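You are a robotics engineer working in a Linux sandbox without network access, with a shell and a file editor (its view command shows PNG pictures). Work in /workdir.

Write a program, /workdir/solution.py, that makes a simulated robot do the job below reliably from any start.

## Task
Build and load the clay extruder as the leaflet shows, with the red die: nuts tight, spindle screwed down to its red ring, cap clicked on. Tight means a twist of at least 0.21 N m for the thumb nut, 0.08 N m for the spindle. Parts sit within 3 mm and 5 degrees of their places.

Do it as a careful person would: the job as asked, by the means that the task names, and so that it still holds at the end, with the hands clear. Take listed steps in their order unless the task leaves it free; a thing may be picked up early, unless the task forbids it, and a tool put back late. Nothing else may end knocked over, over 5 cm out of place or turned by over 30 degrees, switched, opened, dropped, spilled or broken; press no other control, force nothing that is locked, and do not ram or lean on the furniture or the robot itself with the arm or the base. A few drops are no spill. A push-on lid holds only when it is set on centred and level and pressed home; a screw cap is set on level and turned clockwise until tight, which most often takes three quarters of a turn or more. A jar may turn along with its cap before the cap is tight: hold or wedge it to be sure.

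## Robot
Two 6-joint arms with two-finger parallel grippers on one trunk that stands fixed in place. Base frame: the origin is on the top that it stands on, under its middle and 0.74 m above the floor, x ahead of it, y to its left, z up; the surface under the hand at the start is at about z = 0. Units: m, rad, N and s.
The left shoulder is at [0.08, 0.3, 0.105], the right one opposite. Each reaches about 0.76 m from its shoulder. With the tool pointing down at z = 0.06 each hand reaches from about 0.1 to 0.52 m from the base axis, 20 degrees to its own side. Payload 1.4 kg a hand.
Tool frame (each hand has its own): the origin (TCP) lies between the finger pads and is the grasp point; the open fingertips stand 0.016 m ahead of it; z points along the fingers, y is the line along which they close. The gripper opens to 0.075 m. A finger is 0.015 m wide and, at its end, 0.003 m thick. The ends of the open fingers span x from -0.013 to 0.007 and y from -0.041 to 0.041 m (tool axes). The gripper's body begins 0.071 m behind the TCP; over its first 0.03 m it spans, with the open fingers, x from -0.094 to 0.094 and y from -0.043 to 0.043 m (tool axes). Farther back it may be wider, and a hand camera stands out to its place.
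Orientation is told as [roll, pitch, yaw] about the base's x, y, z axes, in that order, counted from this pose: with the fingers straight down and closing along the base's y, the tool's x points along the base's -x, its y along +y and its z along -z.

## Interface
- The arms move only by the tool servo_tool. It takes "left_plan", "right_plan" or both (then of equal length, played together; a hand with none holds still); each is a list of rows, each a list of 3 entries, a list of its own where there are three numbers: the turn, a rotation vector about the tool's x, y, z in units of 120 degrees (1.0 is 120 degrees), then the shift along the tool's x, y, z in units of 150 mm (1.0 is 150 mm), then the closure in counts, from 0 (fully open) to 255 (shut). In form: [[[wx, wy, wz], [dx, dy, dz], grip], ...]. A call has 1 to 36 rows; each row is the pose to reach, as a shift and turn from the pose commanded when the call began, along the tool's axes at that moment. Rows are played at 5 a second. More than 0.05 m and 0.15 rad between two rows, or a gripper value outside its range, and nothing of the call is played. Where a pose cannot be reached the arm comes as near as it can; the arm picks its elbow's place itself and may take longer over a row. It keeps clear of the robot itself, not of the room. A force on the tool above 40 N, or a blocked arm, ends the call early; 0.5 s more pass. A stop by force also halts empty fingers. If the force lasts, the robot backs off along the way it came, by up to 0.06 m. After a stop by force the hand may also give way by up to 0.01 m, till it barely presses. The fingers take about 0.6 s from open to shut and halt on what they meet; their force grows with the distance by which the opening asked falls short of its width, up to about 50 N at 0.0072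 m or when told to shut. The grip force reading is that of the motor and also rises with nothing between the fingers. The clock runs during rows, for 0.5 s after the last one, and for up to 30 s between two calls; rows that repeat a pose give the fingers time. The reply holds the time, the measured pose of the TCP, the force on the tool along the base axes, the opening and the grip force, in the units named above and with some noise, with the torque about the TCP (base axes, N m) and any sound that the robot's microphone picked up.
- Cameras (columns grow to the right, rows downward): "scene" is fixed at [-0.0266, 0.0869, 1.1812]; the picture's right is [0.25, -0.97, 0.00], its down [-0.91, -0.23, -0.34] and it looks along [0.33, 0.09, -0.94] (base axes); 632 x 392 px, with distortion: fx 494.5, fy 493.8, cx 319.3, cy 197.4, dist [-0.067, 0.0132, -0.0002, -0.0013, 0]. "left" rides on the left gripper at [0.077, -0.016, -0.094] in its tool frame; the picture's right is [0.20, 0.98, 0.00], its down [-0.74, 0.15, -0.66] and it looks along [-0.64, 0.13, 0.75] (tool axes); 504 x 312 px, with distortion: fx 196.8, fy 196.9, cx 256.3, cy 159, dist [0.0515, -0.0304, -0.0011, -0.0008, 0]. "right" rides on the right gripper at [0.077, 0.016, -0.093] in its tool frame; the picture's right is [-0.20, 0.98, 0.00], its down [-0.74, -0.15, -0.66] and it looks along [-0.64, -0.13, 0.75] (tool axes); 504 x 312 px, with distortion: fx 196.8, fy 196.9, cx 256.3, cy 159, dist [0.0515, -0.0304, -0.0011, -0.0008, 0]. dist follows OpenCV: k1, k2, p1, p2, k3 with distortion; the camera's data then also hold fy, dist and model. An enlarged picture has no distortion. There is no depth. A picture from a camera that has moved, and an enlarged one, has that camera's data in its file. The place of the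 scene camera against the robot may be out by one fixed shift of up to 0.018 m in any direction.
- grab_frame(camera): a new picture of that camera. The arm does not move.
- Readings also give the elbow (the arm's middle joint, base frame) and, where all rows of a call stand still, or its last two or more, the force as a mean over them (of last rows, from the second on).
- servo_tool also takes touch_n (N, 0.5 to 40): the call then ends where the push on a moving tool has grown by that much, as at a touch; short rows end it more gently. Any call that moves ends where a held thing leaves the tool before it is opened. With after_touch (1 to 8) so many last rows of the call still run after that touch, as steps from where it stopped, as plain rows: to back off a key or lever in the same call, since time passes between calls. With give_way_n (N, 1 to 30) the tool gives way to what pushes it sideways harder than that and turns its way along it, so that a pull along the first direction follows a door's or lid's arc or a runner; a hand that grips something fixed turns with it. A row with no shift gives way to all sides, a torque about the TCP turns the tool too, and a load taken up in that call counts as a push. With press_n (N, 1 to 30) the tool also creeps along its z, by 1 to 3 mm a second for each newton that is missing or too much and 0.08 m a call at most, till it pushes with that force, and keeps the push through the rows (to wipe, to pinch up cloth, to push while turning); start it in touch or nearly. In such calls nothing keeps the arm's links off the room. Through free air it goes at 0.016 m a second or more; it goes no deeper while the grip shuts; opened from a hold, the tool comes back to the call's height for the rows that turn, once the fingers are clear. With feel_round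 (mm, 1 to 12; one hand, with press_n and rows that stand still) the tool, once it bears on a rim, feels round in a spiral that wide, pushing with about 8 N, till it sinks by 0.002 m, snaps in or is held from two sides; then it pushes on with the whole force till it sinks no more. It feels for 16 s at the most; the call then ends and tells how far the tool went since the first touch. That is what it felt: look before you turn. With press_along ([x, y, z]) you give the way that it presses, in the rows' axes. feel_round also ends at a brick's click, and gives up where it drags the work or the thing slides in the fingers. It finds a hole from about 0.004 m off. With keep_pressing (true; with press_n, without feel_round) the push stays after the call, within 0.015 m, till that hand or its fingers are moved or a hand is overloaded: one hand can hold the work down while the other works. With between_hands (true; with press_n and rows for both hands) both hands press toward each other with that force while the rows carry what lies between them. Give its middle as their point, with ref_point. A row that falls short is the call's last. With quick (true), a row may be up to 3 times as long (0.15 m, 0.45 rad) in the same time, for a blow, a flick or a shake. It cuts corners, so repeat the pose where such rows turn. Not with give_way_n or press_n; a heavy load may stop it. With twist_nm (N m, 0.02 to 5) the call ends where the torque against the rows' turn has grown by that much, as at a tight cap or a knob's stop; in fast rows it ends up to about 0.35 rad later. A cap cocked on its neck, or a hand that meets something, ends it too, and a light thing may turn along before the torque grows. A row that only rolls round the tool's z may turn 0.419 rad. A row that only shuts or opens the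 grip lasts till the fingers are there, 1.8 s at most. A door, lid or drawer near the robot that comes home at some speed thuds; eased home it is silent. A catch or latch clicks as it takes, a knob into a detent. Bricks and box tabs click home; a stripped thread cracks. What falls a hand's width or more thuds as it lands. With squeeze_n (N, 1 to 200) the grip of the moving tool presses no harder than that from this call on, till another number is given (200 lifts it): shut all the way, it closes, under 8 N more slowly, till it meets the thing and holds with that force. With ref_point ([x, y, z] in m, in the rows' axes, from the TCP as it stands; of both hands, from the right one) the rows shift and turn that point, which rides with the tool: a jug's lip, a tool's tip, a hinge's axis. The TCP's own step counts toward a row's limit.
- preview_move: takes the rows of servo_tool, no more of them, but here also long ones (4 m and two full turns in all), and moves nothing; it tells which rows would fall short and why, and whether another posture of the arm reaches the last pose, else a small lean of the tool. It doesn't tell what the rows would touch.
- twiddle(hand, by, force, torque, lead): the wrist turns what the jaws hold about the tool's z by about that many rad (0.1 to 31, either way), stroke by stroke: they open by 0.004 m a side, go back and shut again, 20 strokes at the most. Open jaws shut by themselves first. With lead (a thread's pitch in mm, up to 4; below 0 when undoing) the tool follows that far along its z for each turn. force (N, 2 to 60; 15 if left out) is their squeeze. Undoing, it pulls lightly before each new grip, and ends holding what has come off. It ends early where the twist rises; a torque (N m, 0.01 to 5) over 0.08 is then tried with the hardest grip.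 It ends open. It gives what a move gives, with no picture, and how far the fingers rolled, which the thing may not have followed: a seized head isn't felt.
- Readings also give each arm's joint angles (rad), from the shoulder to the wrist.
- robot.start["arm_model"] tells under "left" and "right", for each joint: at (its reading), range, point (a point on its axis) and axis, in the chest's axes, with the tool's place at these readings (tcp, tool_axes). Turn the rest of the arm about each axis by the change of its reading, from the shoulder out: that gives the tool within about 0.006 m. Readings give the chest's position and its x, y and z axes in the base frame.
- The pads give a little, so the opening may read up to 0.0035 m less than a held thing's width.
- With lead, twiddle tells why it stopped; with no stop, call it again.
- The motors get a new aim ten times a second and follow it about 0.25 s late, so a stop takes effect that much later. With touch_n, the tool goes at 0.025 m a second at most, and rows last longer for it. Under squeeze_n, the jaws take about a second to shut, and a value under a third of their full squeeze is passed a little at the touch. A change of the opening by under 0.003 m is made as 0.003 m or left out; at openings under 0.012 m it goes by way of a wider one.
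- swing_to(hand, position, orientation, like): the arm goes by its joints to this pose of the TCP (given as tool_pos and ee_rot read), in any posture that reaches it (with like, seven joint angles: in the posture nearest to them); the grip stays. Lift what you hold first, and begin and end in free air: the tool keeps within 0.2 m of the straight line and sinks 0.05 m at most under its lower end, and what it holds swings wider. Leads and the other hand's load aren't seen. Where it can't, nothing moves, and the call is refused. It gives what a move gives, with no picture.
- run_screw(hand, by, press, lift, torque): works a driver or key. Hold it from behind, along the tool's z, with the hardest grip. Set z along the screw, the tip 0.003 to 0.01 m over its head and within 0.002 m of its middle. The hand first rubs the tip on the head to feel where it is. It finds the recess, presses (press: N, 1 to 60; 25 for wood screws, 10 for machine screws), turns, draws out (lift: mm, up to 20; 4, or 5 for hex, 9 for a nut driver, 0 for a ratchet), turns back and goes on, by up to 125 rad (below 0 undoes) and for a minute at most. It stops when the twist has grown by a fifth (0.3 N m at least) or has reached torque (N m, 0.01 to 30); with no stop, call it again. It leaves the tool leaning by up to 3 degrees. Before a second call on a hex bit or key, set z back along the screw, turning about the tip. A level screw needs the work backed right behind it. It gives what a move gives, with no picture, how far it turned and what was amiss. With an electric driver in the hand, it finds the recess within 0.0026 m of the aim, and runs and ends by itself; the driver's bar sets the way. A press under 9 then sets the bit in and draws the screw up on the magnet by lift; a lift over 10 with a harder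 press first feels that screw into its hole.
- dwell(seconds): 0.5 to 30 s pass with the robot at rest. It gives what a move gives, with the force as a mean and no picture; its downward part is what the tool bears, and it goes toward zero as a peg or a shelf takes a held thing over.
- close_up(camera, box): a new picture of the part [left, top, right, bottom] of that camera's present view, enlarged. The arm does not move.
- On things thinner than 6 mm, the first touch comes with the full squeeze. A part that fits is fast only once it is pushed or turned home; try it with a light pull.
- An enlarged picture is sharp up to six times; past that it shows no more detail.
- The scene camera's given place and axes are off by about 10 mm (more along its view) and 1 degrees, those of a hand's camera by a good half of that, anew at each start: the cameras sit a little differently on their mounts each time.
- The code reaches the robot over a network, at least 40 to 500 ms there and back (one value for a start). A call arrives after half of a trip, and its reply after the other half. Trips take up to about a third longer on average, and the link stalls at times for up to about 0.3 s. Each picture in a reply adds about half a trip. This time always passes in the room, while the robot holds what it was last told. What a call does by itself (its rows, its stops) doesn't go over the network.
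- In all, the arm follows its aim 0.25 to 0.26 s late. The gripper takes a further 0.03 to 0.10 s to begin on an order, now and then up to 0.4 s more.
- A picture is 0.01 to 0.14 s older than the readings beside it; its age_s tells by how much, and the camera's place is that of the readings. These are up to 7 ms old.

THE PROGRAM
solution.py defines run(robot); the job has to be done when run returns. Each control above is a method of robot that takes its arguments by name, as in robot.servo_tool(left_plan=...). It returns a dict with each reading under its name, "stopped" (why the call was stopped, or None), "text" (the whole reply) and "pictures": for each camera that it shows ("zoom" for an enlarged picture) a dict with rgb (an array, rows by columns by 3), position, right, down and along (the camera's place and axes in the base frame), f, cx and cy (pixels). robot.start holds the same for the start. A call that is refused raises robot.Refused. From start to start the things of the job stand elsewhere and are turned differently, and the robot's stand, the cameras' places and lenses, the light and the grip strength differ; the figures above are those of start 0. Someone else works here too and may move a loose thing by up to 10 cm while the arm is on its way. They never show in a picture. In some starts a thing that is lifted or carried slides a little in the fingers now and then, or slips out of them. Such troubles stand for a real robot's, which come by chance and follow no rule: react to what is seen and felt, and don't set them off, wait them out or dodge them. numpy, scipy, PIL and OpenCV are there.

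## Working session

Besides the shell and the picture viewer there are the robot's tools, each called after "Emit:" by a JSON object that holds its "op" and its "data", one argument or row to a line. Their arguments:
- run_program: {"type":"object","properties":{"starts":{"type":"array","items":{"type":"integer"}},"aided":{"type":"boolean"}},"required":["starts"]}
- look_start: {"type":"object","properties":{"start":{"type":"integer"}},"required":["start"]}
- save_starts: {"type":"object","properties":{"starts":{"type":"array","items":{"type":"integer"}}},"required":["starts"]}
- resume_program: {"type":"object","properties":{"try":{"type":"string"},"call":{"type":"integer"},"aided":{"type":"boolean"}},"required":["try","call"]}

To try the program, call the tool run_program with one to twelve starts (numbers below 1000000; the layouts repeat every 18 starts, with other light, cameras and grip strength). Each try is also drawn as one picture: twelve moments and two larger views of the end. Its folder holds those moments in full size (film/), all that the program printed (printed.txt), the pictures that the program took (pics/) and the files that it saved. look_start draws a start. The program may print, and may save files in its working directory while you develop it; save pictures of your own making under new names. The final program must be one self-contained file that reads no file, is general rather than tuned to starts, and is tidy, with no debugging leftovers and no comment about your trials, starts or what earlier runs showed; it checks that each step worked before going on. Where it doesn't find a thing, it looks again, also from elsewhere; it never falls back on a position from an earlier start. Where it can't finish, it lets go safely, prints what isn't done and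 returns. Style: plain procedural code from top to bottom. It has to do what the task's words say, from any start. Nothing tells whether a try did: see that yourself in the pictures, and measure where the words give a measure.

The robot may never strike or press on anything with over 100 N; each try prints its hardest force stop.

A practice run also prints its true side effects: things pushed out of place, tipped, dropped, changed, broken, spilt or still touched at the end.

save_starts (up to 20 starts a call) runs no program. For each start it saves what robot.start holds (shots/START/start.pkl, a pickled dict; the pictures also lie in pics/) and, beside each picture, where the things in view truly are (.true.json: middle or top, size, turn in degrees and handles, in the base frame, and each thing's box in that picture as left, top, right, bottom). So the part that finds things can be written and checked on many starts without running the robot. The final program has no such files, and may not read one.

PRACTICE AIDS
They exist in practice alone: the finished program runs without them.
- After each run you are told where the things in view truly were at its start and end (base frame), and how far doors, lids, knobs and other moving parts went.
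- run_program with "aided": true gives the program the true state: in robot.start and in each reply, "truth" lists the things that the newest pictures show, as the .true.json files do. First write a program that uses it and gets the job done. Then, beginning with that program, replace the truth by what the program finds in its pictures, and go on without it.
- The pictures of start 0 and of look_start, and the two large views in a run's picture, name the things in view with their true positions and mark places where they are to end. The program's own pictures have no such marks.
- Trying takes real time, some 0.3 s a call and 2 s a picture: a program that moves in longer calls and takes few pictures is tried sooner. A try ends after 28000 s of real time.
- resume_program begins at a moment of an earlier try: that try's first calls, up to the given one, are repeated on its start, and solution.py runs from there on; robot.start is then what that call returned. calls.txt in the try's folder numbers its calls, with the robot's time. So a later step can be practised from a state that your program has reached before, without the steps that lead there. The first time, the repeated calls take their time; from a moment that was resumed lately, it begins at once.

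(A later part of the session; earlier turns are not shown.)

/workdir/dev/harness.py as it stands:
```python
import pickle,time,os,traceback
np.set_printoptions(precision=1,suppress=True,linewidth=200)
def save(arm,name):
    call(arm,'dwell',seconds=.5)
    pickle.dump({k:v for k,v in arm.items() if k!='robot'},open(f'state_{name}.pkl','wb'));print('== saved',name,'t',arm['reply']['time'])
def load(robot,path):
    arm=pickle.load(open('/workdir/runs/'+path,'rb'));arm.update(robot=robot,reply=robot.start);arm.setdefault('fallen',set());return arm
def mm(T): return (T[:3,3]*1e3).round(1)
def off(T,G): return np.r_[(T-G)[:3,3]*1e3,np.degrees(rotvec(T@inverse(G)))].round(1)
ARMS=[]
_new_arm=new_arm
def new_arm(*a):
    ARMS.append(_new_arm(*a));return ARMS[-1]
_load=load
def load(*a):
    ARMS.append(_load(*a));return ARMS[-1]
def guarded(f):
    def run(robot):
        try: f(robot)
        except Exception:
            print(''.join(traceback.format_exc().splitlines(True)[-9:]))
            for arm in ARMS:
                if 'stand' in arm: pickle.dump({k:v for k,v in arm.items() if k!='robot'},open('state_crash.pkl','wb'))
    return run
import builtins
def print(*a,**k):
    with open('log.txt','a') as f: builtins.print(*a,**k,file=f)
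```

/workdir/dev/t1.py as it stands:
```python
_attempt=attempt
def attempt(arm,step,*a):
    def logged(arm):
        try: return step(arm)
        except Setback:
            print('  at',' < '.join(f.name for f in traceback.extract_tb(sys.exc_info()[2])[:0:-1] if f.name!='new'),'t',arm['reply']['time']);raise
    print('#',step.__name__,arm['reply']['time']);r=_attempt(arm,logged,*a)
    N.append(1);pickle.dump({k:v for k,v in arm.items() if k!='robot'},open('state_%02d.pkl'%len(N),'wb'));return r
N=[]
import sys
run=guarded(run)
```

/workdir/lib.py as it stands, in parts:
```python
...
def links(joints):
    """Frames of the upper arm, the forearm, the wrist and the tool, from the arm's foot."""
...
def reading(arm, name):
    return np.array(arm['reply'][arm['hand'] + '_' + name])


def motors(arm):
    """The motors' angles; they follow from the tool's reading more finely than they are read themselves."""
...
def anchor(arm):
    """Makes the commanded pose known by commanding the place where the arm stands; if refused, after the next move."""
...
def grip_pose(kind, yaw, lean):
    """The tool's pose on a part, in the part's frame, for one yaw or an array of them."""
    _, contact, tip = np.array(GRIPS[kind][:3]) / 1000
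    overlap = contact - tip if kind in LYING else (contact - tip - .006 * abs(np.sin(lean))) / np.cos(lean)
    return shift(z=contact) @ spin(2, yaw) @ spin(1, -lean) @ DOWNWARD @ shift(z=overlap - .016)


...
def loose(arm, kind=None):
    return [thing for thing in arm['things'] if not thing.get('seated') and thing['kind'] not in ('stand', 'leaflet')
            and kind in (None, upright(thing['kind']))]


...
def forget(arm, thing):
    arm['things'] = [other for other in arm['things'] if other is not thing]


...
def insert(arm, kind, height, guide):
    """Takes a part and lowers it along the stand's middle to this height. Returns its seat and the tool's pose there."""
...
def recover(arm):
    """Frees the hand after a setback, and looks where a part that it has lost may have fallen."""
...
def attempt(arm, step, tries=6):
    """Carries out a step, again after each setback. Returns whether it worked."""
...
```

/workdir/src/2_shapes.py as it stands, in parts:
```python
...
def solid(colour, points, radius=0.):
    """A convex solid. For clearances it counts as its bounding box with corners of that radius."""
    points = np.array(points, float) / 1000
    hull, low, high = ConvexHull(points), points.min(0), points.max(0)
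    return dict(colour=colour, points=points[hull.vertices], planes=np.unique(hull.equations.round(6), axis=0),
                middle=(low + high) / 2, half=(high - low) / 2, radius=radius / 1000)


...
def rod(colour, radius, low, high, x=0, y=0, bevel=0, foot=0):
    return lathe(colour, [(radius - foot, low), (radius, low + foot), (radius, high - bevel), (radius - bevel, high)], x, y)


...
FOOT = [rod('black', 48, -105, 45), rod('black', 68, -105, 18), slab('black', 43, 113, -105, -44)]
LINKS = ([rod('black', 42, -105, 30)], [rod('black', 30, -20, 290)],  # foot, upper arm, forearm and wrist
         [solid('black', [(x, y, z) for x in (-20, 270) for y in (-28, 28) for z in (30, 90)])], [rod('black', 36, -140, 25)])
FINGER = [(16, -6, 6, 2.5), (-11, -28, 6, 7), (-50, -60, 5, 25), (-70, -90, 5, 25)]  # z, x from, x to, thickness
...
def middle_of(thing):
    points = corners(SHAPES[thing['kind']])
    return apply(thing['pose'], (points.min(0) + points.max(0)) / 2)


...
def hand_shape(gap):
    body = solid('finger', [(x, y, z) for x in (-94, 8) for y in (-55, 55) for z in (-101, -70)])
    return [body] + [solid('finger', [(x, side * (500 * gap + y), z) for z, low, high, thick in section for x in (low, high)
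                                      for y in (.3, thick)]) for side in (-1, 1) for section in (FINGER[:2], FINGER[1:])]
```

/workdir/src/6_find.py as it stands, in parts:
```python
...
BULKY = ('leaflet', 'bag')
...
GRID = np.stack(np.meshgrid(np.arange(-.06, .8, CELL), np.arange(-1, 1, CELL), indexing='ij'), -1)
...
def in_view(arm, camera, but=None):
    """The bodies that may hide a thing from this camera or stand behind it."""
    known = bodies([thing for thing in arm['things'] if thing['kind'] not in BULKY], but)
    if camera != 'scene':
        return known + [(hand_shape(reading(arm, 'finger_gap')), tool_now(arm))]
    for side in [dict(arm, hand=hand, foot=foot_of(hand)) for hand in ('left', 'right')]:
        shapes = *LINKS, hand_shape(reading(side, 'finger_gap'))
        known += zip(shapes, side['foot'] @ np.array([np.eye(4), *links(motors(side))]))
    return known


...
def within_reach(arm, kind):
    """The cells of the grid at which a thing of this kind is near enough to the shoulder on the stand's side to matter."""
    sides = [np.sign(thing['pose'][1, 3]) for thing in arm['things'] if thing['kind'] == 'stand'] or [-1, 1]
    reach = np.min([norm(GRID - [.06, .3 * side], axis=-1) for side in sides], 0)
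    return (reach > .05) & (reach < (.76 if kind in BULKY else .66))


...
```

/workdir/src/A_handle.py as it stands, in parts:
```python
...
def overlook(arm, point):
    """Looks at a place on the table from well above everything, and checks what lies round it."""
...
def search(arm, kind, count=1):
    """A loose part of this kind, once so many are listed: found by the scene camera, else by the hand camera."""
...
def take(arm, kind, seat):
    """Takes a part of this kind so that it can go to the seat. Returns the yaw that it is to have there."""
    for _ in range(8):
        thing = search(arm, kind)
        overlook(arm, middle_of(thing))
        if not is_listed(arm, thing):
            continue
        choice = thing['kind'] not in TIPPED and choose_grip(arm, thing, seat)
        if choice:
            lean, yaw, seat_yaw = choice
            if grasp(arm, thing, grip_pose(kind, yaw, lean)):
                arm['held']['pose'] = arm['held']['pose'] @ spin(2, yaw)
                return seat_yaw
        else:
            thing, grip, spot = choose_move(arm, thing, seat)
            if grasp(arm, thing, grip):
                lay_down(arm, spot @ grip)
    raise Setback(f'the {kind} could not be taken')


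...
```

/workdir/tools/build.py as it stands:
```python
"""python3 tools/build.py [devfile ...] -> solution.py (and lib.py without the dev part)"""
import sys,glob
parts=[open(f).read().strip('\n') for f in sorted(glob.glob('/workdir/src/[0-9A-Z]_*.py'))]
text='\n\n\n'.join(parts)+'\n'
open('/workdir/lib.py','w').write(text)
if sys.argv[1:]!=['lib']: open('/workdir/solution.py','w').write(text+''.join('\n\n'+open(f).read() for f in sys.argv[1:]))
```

View /tmp/m.png

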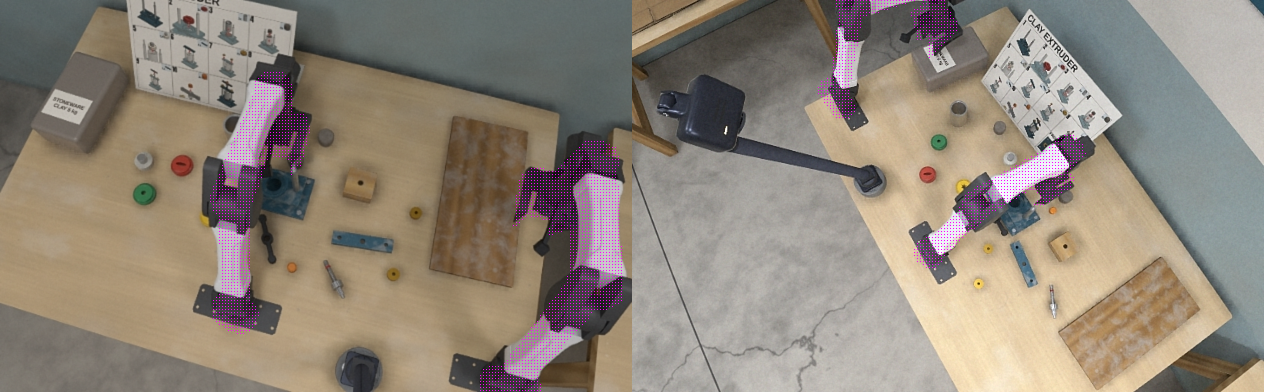

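```bash
cd /workdir && python3 - <<'E'
import sys; sys.path.insert(0,'tools'); from sub import sub
sub('src/6_find.py','''    reach = np.min([norm(GRID - [.06, .3 * side], axis=-1) for side in sides], 0)
    return (reach > .05) & (reach < (.76 if kind in BULKY else .66))''','''    near = np.min([norm(GRID - [.06, .3 * side], axis=-1) for side in sides], 0) < (.76 if kind in BULKY else .66)
    return near & (abs(abs(GRID) - [.06, .3]) > [.04, .1]).any(-1) & (norm(GRID, axis=-1) > .055)''')
sub('src/6_find.py','''    """The cells of the grid at which a thing of this kind is near enough to the shoulder on the stand's side to matter."""''',
'''    """The cells beside the robot's feet and mast at which a thing is near enough to the shoulder on the stand's side to matter."""''')
sub('src/2_shapes.py','''LINKS = ([rod('black', 42, -105, 30)], [rod('black', 30, -20, 290)],  # foot, upper arm, forearm and wrist
         [solid('black', [(x, y, z) for x in (-20, 270) for y in (-28, 28) for z in (30, 90)])], [rod('black', 36, -140, 25)])''',
'''LINKS = ([rod('black', 30, -20, 290)], [solid('black', [(x, y, z) for x in (-20, 270) for y in (-28, 28) for z in (30, 90)])],
         [rod('black', 36, -140, 25)])  # upper arm, forearm and wrist''')
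sub('src/6_find.py','''        shapes = *LINKS, hand_shape(reading(side, 'finger_gap'))
        known += zip(shapes, side['foot'] @ np.array([np.eye(4), *links(motors(side))]))''','''        known += zip([*LINKS, hand_shape(reading(side, 'finger_gap'))], side['foot'] @ np.array(links(motors(side))))''')
E
grep -n "" runs/051_start40/log.txt | sed -n 1,30p | cut -c1-200; sed -n 128,150p runs/051_start40/calls.txt | cut -c1-100 | tr '\n' ';'; ls dev old; cat runs/052_start21/log.txt | head -20 | cut -c1-200
```

```text
1:# calibrate 21.4
2:# take_stock 163.8
3:# seat_die 163.8
4:  not seen slug kept
5:  held 199 die gap 44.0 fit 0.93/161 [-4.5  0.1 16. ] lean 12.4 side -0.1 
6:  grasp 174 die True lean 12 [ 257.  -289.3    1.1] at -0 yaw -30  gap 44.0
7:  laid [ 308.3 -521.6   26.2]
8:  not seen handle kept
9:  held 245 die gap 44.0 fit 0.96/171 [ 1.8  0.3 15.1] lean -10.8 side 0.4 
10:  grasp 222 die True lean 10 [ 301.8 -526.     0.2] at 0 yaw -0  gap 44.0
11:  STOP stopped in row 6 (right hand): the held thing left the tool; the comma 266.7
12:  at travel < bring < insert < seat_die t 267.8
13:Setback: the arm was stopped on its way (stopped in row 6 (right hand): the held thing left the tool; the commanded pose is now the measured one).
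14:  not seen slug kept
15:  not seen handle kept
16:  not seen slug kept
17:  grasp 288 die False lean 0 [ 281.6 -443.     3. ] at 0 yaw -45  gap 52.2
18:  not seen slug kept
19:  grasp 305 die False lean 10 [ 271.2 -446.7    0.9] at -0 yaw 180  gap 52.2
20:  not seen slug kept
21:  grasp 322 die False lean 0 [ 281.4 -442.6    3. ] at 0 yaw -45  gap 52.2
22:  not seen slug kept
23:  grasp 339 die False lean 6 [ 283.3 -442.4    3. ] at -0 yaw -45  gap 52.2
24:  not seen slug kept
25:  grasp 356 die False lean 0 [ 281.5 -442.9    3. ] at 0 yaw -45  gap 52.2
26:  not seen slug kept
27:  grasp 372 die False lean 6 [ 283.6 -442.     3. ] at -0 yaw -45  gap 52.2
28:  not seen slug kept
29:  grasp 390 die False lean 10 [ 271.2 -447.1    0.3] at -0 yaw 180  gap 52.2
30:  not seen slug kept
128 225.8 s close_up;129 226.7 s close_up;130 228.6 s servo_tool;131 232.7 s servo_tool;132 233.2 s close_up;133 235.6 s servo_tool;134 237.5 s servo_tool;135 239.2 s servo_tool;136 240.9 s servo_tool;137 242.6 s servo_tool;138 244.7 s servo_tool;139 245.0 s close_up;140 266.7 s servo_tool;141 267.8 s swing_to;142 270.9 s dwell;143 274.7 s servo_tool;144 276.6 s servo_tool;145 277.0 s close_up;146 277.8 s close_up;147 278.7 s close_up;148 279.3 s close_up;149 280.1 s close_up;150 280.9 s close_up;dev:
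bad.pkl
calib.py
harness.py
log.py
probe.pkl
settle.py
t1.py
t2.py
t3.py

old:
B2.pkl
V.pkl
g.py
kin.py
src_051
  not seen yellow die kept
  not seen slug kept
  fallen 287 scene tipped barrel  0.39 [395. -54.  29.] tilt 90 [([0.393, -0.05, 0.029], 27.0, 90)]
  fallen 287 scene tipped barrel  0.16 [ 54. 244.  28.] tilt 90 [([0.393, -0.05, 0.029], 27.0, 90)]
  not seen green die kept
  fallen 307 right tipped barrel listed 0.62 [394. -55.  28.] tilt 90 [([0.393, -0.05, 0.029], 27.0, 90)]
  fallen 316 right tipped barrel listed 0.22 [391. -46.  26.] tilt 90 [([0.393, -0.05, 0.029], 27.0, 90)]
  grasp 307 tipped barrel False lean 122 [410.9 -83.6  26. ] at 4 yaw -0  gap 75.0
  not seen green die kept
  fallen 322 right tipped barrel listed 0.60 [394. -54.  28.] tilt 90 [([0.393, -0.05, 0.029], 27.0, 90)]
  fallen 330 right tipped barrel listed 0.22 [392. -47.  26.] tilt 90 [([0.393, -0.05, 0.029], 27.0, 90)]
  held 343 tipped barrel gap 55.8 fit 0.44/148 [-9.4 -0.3 13. ] lean 121.9 side 0.1 
  grasp 322 tipped barrel True lean 122 [411.7 -84.4  26.1] at 4 yaw -0  gap 55.8
  fallen 365 right barrel listed 0.37 [119.  -7.  43.] tilt 0 [([0.117, -0.007, 0.043], -133.0, 0)]
  laid [114.8 -13.7  51.2]
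  fallen 373 right barrel listed 0.69 [119.  -8.  43.] tilt 0 [([0.117, -0.007, 0.043], -133.0, 0)]
  fallen 378 right barrel listed 0.46 [118.  -8.  43.] tilt 0 [([0.117, -0.007, 0.043], -133.0, 0)]
  held 388 barrel gap 56.3 fit 0.81/125 [ 0.   0.2 14.4] lean 33.2 side -0.4 [([0.117, -0.008, 0.065], -133.0, 1)]
  grasp 373 barrel True lean 32 [117.7  -7.7   0.7] at -0 yaw -75  gap 56.3
  held 398 barrel gap 55.8 fit 0.82/183 [-0.5  0.1 16.1] lean 32.8 side -0.6 [([0.358, -0.3, 0.134], 150.0, 1)]
```

```bash
cd /workdir && cat > dev/t2.py <<'E'
def run(robot):
    arm=load(robot,'051_start40/state_02.pkl');anchor(arm)
    die=loose(arm,'die')[0];forget(arm,die);arm['grip']=255
    arm['held']=dict(kind='die',pose=inverse(grip_pose('die',0,-.18)))
    recover(arm);attempt(arm,seat_die)
run=guarded(run)
E
cat dev/t3.py; python3 tools/build.py dev/harness.py dev/log.py dev/t2.py
```

```text
def run(robot):
    arm=load(robot,'029_start7/state_crosshead.pkl');th=loose(arm,'nut')[0];kind='nut'
    overlook(arm,middle_of(th));th=loose(arm,'nut')[0];lean=np.radians(27);yaw=best_pick(arm,th,lean)[1];grip=grip_pose(kind,yaw,lean)
    travel(arm,joints_for(arm,th['pose']@grip@shift(z=-hover_back(kind))));set_gap(arm,open_gap(kind));check(arm,th,.008);goal=th['pose']@grip
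    def show(tag,P):
        v=look(arm,'left',apply(P,corners(SHAPES[kind])),.012);f=fit(v,SHAPES[kind],P,[.003]*3+[.01,.01,.001],in_view(arm,'left',th),search=.005);_pic(f,'p')
        print(tag,'tool',off(tool_now(arm),goal),'seen',off(f['pose'],th['pose']),'%.2f'%f['score'],reading(arm,'wrist_force'),_truth(arm,kind)[:1])
    show('hover',th['pose']);glide(arm,goal);settle(arm,goal,.001);show('down',th['pose'])
    set_gap(arm,0,squeeze_n=40);show('shut',th['pose']);H=inverse(tool_now(arm))@th['pose']
    for z in (.008,.025): glide(arm,shift(z=z)@goal);show(z,tool_now(arm)@H)
run=guarded(run)
```

Emit:
{"op": "resume_program", "data": {
  "try": "051_start40",
  "call": 141,
  "aided": true
}}

```text
start 40: the program ran to its end; ended at 514 s after 122 calls; force stops 0; side effects: none; picture: runs/055_start40/film.png
truly, at the start (base frame, m): strap die middle [0.246, -0.291, 0.008], turned 112.0 degrees; extruder barrel middle [0.482, -0.252, 0.043], turned -43.0 degrees; clay slug middle [0.405, -0.128, 0.015], turned -31.0 degrees; piston middle [0.502, -0.063, 0.018], turned -19.0 degrees; crosshead middle [0.348, -0.428, 0.007], turned 5.0 degrees; wing handle middle [0.185, -0.464, 0.009], turned -23.0 degrees; thumb nut middle [0.498, -0.44, 0.008], turned 127.0 degrees; thumb nut middle [0.19, -0.662, 0.008], turned 81.0 degrees; spindle middle [0.189, -0.573, 0.012], turned -101.0 degrees; lock cap middle [0.307, -0.642, 0.009], turned 177.0 degrees; bagged clay middle [0.45, 0.25, 0.043], turned -94.0 degrees; spindle block middle [0.425, -0.5, 0.017], turned -90.0 degrees; star die middle [0.255, -0.17, 0.008], turned -70.0 degrees; coil die middle [0.265, 0.01, 0.008], turned -70.0 degrees; leaflet middle [0.657, -0.069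, 0.133], turned -90.0 degrees
truly, at the end (base frame, m): strap die middle [0.36, -0.301, 0.06], turned -96.0 degrees; extruder barrel middle [0.482, -0.252, 0.043], turned -43.0 degrees; clay slug middle [0.405, -0.128, 0.015], turned -31.0 degrees; piston middle [0.502, -0.063, 0.018], turned -19.0 degrees; crosshead middle [0.348, -0.428, 0.007], turned 6.0 degrees; wing handle middle [0.185, -0.464, 0.009], turned -23.0 degrees; thumb nut middle [0.498, -0.44, 0.008], turned 127.0 degrees; thumb nut middle [0.19, -0.662, 0.008], turned 81.0 degrees; spindle middle [0.189, -0.573, 0.012], turned -101.0 degrees; lock cap middle [0.307, -0.642, 0.009], turned 177.0 degrees; star die middle [0.255, -0.17, 0.008], turned -70.0 degrees; spindle block middle [0.425, -0.5, 0.017], turned -90.0 degrees; coil die middle [0.265, 0.01, 0.008], turned -70.0 degrees; leaflet middle [0.657, -0.069, 0.133], turned -90.0 degrees
```

```bash
cd /workdir && cut -c1-200 runs/055_start40/log.txt; grep -n "" runs/051_start21/log.txt | sed -n 1,30p | cut -c1-160; head -3 runs/052_start21/calls.txt; grep -c "" runs/052_start21/calls.txt
```

```text
  NOT HOLDING die 0.0
  not seen slug kept
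  fallen 278 right die  0.14 [ 274. -450.    8.] tilt 0 [([0.261, -0.448, 0.017], -11.0, 20)]
  fallen 278 right die  0.13 [ 275. -450.    8.] tilt 0 [([0.261, -0.448, 0.017], -11.0, 20)]
  fallen 290 scene die  0.75 [ 273. -446.    8.] tilt 0 [([0.261, -0.448, 0.017], -11.0, 20)]
  fallen 290 scene die  0.75 [ 274. -446.    8.] tilt 0 [([0.261, -0.448, 0.017], -11.0, 20)]
  not seen slug kept
  fallen 299 right die listed 0.52 [ 273. -446.   16.] tilt 21 [([0.261, -0.448, 0.017], -11.0, 20)]
  detour die room 11.0 lean 18 [160.3 -64.8   0. ]
  fallen 312 right die listed 0.53 [ 271. -445.   18.] tilt 21 [([0.261, -0.448, 0.017], -11.0, 20)]
  grasp 299 die False lean 18 [ 274.3 -445.    10.1] at -0 yaw -90  gap 52.2
  not seen slug kept
  fallen 320 right die listed 0.56 [ 275. -449.    8.] tilt 0 [([0.261, -0.448, 0.017], -11.0, 20)]
  detour die room 11.0 lean 0 [160.  80.   0.]
  fallen 333 right die listed 0.26 [ 272. -446.   17.] tilt 21 [([0.261, -0.448, 0.017], -11.0, 20)]
  grasp 320 die False lean 0 [ 274.8 -445.5    9.8] at 0 yaw -45  gap 52.2
  not seen slug kept
  fallen 341 right die listed 0.56 [ 274. -449.    8.] tilt 0 [([0.261, -0.448, 0.017], -11.0, 20)]
  detour die room 10.8 lean 0 [180.5 -84.5   0. ]
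  fallen 353 right die listed 0.29 [ 276. -444.   11.] tilt 0 [([0.261, -0.448, 0.017], -11.0, 20)]
  grasp 341 die False lean 0 [ 276.  -444.3    3. ] at 0 yaw -45  gap 52.2
  not seen slug kept
  fallen 361 right die listed 0.55 [ 274. -448.    8.] tilt 0 [([0.261, -0.448, 0.017], -11.0, 20)]
  detour die room 10.5 lean 0 [280.5 -83.3   0. ]
  fallen 373 right die listed 0.29 [ 276. -444.   11.] tilt 0 [([0.261, -0.448, 0.017], -11.0, 20)]
  grasp 361 die False lean 0 [ 275.9 -444.2    3. ] at 0 yaw -45  gap 52.2
  not seen slug kept
  fallen 381 right die listed 0.55 [ 274. -448.    8.] tilt 0 [([0.261, -0.448, 0.017], -11.0, 20)]
  detour die room 10.3 lean 0 [  66.  -545.9    0. ]
  fallen 393 right die listed 0.26 [ 272. -446.   18.] tilt 21 [([0.261, -0.448, 0.017], -11.0, 20)]
  grasp 381 die False lean 0 [ 274.6 -446.2   10.1] at 0 yaw -45  gap 52.2
  not seen slug kept
  fallen 401 right die listed 0.56 [ 272. -445.   17.] tilt 17 [([0.261, -0.448, 0.017], -11.0, 20)]
  fallen 411 right die listed 0.49 [ 271. -447.   17.] tilt 20 [([0.261, -0.448, 0.017], -11.0, 20)]
  grasp 401 die False lean 10 [ 274.1 -446.4    9.8] at -0 yaw 180  gap 52.2
  not seen slug kept
  fallen 418 right die listed 0.55 [ 272. -445.   17.] tilt 15 [([0.261, -0.448, 0.017], -11.0, 20)]
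  fallen 431 right die listed 0.47 [ 270. -447.   17.] tilt 20 [([0.261, -0.448, 0.017], -11.0, 20)]
  grasp 418 die False lean 10 [ 272.6 -446.8    9.7] at -0 yaw 180  gap 52.2
  not seen slug kept
  fallen 439 right die listed 0.52 [ 273. -445.   17.] tilt 19 [([0.261, -0.448, 0.017], -11.0, 20)]
  fallen 450 right die listed 0.49 [ 271. -446.   17.] tilt 20 [([0.261, -0.448, 0.017], -11.0, 20)]
  grasp 439 die False lean 10 [ 273.6 -445.9    9.9] at -0 yaw 180  gap 52.2
Setback: the die could not be taken.
  not seen slug kept
  fallen 456 right die listed 0.50 [ 271. -447.   18.] tilt 20 [([0.261, -0.448, 0.017], -11.0, 20)]
  fallen 469 right die listed 0.39 [ 271. -446.   18.] tilt 21 [([0.261, -0.448, 0.017], -11.0, 20)]
  held 479 die gap 44.0 fit 0.96/164 [-0.4  0.1 14.3] lean -9.0 side 0.1 [([0.259, -0.447, 0.041], -14.0, 20)]
  grasp 456 die True lean 10 [ 273.5 -445.2   10.1] at 0 yaw -0  gap 44.0
  held 496 die gap 44.0 fit 0.94/161 [-0.5  0.1 14.4] lean -8.9 side 0.1 [([0.364, -0.301, 0.167], -96.0, 17)]
  held 500 die gap 44.0 fit 0.95/162 [-0.4  0.1 14.2] lean -9.0 side 0.0 [([0.359, -0.299, 0.07], -96.0, 1)]
  guide stand [ 0.7 -0.5  0.9] 0.75/240
  lower die n=1 sight [-0.4 -0.1  0. ] [0.3 0.1 6.7] >-2 [-0.4 -0.  -0.  -0.  -0.1 -0.1] [-0.5  0.5  0.9]
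  inspect die [ 1.  -0.3  1.6 -0.3 -0.4 -0. ] 0.99/140 [([0.36, -0.301, 0.06], -96.0, 0)]
1:# calibrate 46.0
2:# take_stock 149.7
3:# seat_die 149.7
4:  held 176 die gap 44.0 fit 0.96/161 [-1.2  0.4 14.3] lean -11.5 side 0.0 
5:  grasp 162 die True lean 10 [174.6 -72.2   1.6] at 0 yaw -0  gap 44.0
6:  held 196 die gap 44.0 fit 0.92/145 [-1.2  0.3 13.9] lean -10.7 side -0.0 
7:  held 199 die gap 44.0 fit 0.95/157 [-1.   0.4 13.6] lean -10.3 side -0.2 
8:  guide stand [-0.9  0.5  1.1] 0.73/238
9:  lower die n=1 sight [-0.2 -0.5 -0.1] [-0.3 -0.3  6. ] >-2 [-0.3 -0.5 -0.1  0.   0.1 -0.2] [ 1.  -0.3  2.5]
10:  inspect die [-1.3  0.2  1.6 -0.6  1.3 -0. ] 1.00/139 []
11:# seat_barrel 223.2
12:  not seen green die kept
13:  held 244 barrel gap 56.4 fit 0.78/111 [-2.9  0.  13.7] lean 32.9 side 0.1 
14:  grasp 230 barrel True lean 32 [363.9  49.3  -0.7] at -1 yaw 45  gap 56.4
15:  STOP stopped in row 5 (right hand): the held thing left the tool; the comma 248.2
16:  at travel < bring < insert < seat_barrel t 249.2
17:Setback: the arm was stopped on its way (stopped in row 5 (right hand): the held thing left the tool; the commanded pose is now the measured one).
18:  not seen yellow die kept
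19:  not seen green die kept
20:  not seen crosshead kept
21:  not seen slug kept
22:  not seen slug kept
23:  at search < take < insert < seat_barrel t 373.7
24:Setback: the barrel is not to be found.
25:  not seen green die kept
26:  not seen crosshead kept
27:  not seen nut kept
28:  not seen slug kept
29:  not seen slug kept
30:  at search < take < insert < seat_barrel t 488.6
1 0.8 s swing_to
2 1.8 s swing_to
3 6.6 s servo_tool
246
```

```bash
cd /workdir && python3 - <<'E'
import sys; sys.path.insert(0,'tools'); from sub import sub
sub('src/A_handle.py','''    for _ in range(8):
        thing = search(arm, kind)
        overlook(arm, middle_of(thing))
''','''    thing = None
    for _ in range(8):
        last, thing = thing, search(arm, kind)
        if thing is not last:
            overlook(arm, middle_of(thing))
''')
E
cat > dev/t2.py <<'E'
def run(robot):
    arm=load(robot,'051_start21/state_03.pkl');anchor(arm)
    th=loose(arm,'barrel')[0];forget(arm,th);arm['grip']=255
    arm['held']=dict(kind='barrel',pose=inverse(grip_pose('barrel',0,.5)))
    recover(arm);attempt(arm,seat_barrel)
run=guarded(run)
E
python3 tools/build.py dev/harness.py dev/log.py dev/t2.py; grep -n " 249.2 s" runs/051_start21/calls.txt
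```

```text
148:148 249.2 s swing_to
```

Emit:
{"op": "resume_program", "data": {
  "try": "051_start21",
  "call": 148,
  "aided": true
}}

```text
start 21: the program ran to its end; ended at 428 s after 90 calls; force stops 0; side effects: none; picture: runs/056_start21/film.png
truly, at the start (base frame, m): strap die middle [0.174, -0.071, 0.008], turned 154.0 degrees; extruder barrel middle [0.366, 0.051, 0.043], turned 20.0 degrees; clay slug middle [0.469, -0.053, 0.015], turned -175.0 degrees; clay slug middle [0.524, -0.369, 0.015], turned -121.0 degrees; piston middle [0.439, -0.165, 0.018], turned -132.0 degrees; crosshead middle [0.288, -0.479, 0.007], turned -99.0 degrees; wing handle middle [0.29, -0.313, 0.009], turned 88.0 degrees; thumb nut middle [0.216, -0.382, 0.008], turned -29.0 degrees; thumb nut middle [0.134, -0.458, 0.008], turned -165.0 degrees; spindle middle [0.302, -0.621, 0.012], turned 11.0 degrees; lock cap middle [0.465, -0.385, 0.009], turned -67.0 degrees; bagged clay middle [0.45, 0.25, 0.043], turned -94.0 degrees; spindle block middle [0.425, -0.5, 0.017], turned -90.0 degrees; star die middle [0.255, -0.17, 0.008], turned -70.0 degrees; leaflet middle [0.623, -0.065, 0.133], turned -87.0 degrees; coil die middle [0.265, 0.01, 0.008], turned -70.0 degrees
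truly, at the end (base frame, m): strap die middle [0.36, -0.299, 0.06], turned 91.0 degrees; extruder barrel middle [0.359, -0.299, 0.105], turned 154.0 degrees; clay slug middle [0.469, -0.053, 0.015], turned -175.0 degrees; clay slug middle [0.524, -0.369, 0.015], turned -121.0 degrees; piston middle [0.439, -0.165, 0.018], turned -132.0 degrees; crosshead middle [0.288, -0.479, 0.007], turned -99.0 degrees; wing handle middle [0.29, -0.313, 0.009], turned 88.0 degrees; thumb nut middle [0.216, -0.382, 0.008], turned -29.0 degrees; thumb nut middle [0.134, -0.458, 0.008], turned -165.0 degrees; spindle middle [0.302, -0.621, 0.012], turned 11.0 degrees; lock cap middle [0.465, -0.385, 0.009], turned -67.0 degrees; star die middle [0.255, -0.17, 0.008], turned -70.0 degrees; spindle block middle [0.425, -0.5, 0.017], turned -90.0 degrees; coil die middle [0.265, 0.01, 0.008], turned -70.0 degrees; leaflet middle [0.623, -0.065, 0.133], turned -87.0 degrees
```

```bash
cd /workdir && cut -c1-200 runs/056_start21/log.txt
```

```text
  NOT HOLDING barrel 0.0
  not seen yellow die kept
  not seen slug kept
  fallen 296 scene tipped barrel  0.40 [395. -54.  28.] tilt 90 [([0.393, -0.05, 0.029], 27.0, 90)]
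  not seen green die kept
  fallen 318 right tipped barrel listed 0.62 [395. -55.  28.] tilt 90 [([0.393, -0.05, 0.029], 27.0, 90)]
  detour tipped barrel room 9.9 lean 122 [  69.3 -511.1   85.2]
  fallen 328 right tipped barrel listed 0.63 [394. -53.  28.] tilt 90 [([0.393, -0.05, 0.029], 27.0, 90)]
  held 337 tipped barrel gap 55.8 fit 0.82/221 [-8.6  0.2 12.6] lean 122.0 side -0.2 
  grasp 318 tipped barrel True lean 122 [412.5 -91.4  28.3] at 4 yaw -0  gap 55.8
Setback: there is no clear way for the arm.
  fallen 387 right barrel listed 0.47 [116. -59.  43.] tilt 0 [([0.114, -0.057, 0.043], -131.0, 0)]
  laid [125.2 -63.3  51.2]
  fallen 394 right barrel listed 0.70 [115. -58.  43.] tilt 0 [([0.114, -0.057, 0.043], -131.0, 0)]
  fallen 399 right barrel listed 0.46 [115. -58.  43.] tilt 0 [([0.114, -0.057, 0.043], -131.0, 0)]
  held 407 barrel gap 56.3 fit 0.82/126 [-0.7  0.2 15.5] lean 33.3 side -0.1 [([0.115, -0.058, 0.066], -131.0, 0)]
  grasp 394 barrel True lean 32 [115.2 -58.3   0.8] at -0 yaw -75  gap 56.3
  held 415 barrel gap 56.3 fit 0.82/185 [-1.6  0.1 16.5] lean 32.7 side -0.3 [([0.358, -0.3, 0.132], 154.0, 1)]
  held 418 barrel gap 56.3 fit 0.81/189 [-1.8  0.1 16.9] lean 32.8 side -0.3 [([0.357, -0.3, 0.116], 154.0, 0)]
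  guide stand [1.  1.1 1.3] 0.61/96
  lower barrel n=1 sight [ 0.4  0.7 -2. ] [0.3 0.2 8.6] >4 [0.3 0.4 2.5] >-2 [ 0.5  0.7 -2.  -0.1 -0.1  0.2] [ 0.   0.5 -1.8]
  inspect barrel [ 0.   0.4 -0.2 -0.   0.3 -0. ] 0.92/167 [([0.359, -0.299, 0.105], 154.0, 0)]
```

```bash
cd /workdir && python3 tools/build.py dev/harness.py dev/log.py dev/t1.py && cp -r src old/src_057; cat tools/show.sh
```

```text
#!/bin/bash
# usage: show.sh N  -> condensed logs of the last batch
cd /workdir; n=$(ls -d runs/* | tail -1 | cut -c6-8)
for d in runs/${1:-$n}_*; do echo "=== $d $(tail -1 $d/calls.txt)"; grep -v "^  held\|^  guide\|^  lower\|kept$\|^  bore\|~~~\|^  inspect.* 0\.[789]./\|^  inspect.* 1\.00/\|grasp.*True" $d/log.txt | sed -E 's/(([0-9]+) )(\2 ){3,}/\2.. /g' | cut -c1-${2:-200} | awk '/^#/{printf "%s ",$0;n=1;next}{if(n)print "";n=0;print}'; done
```

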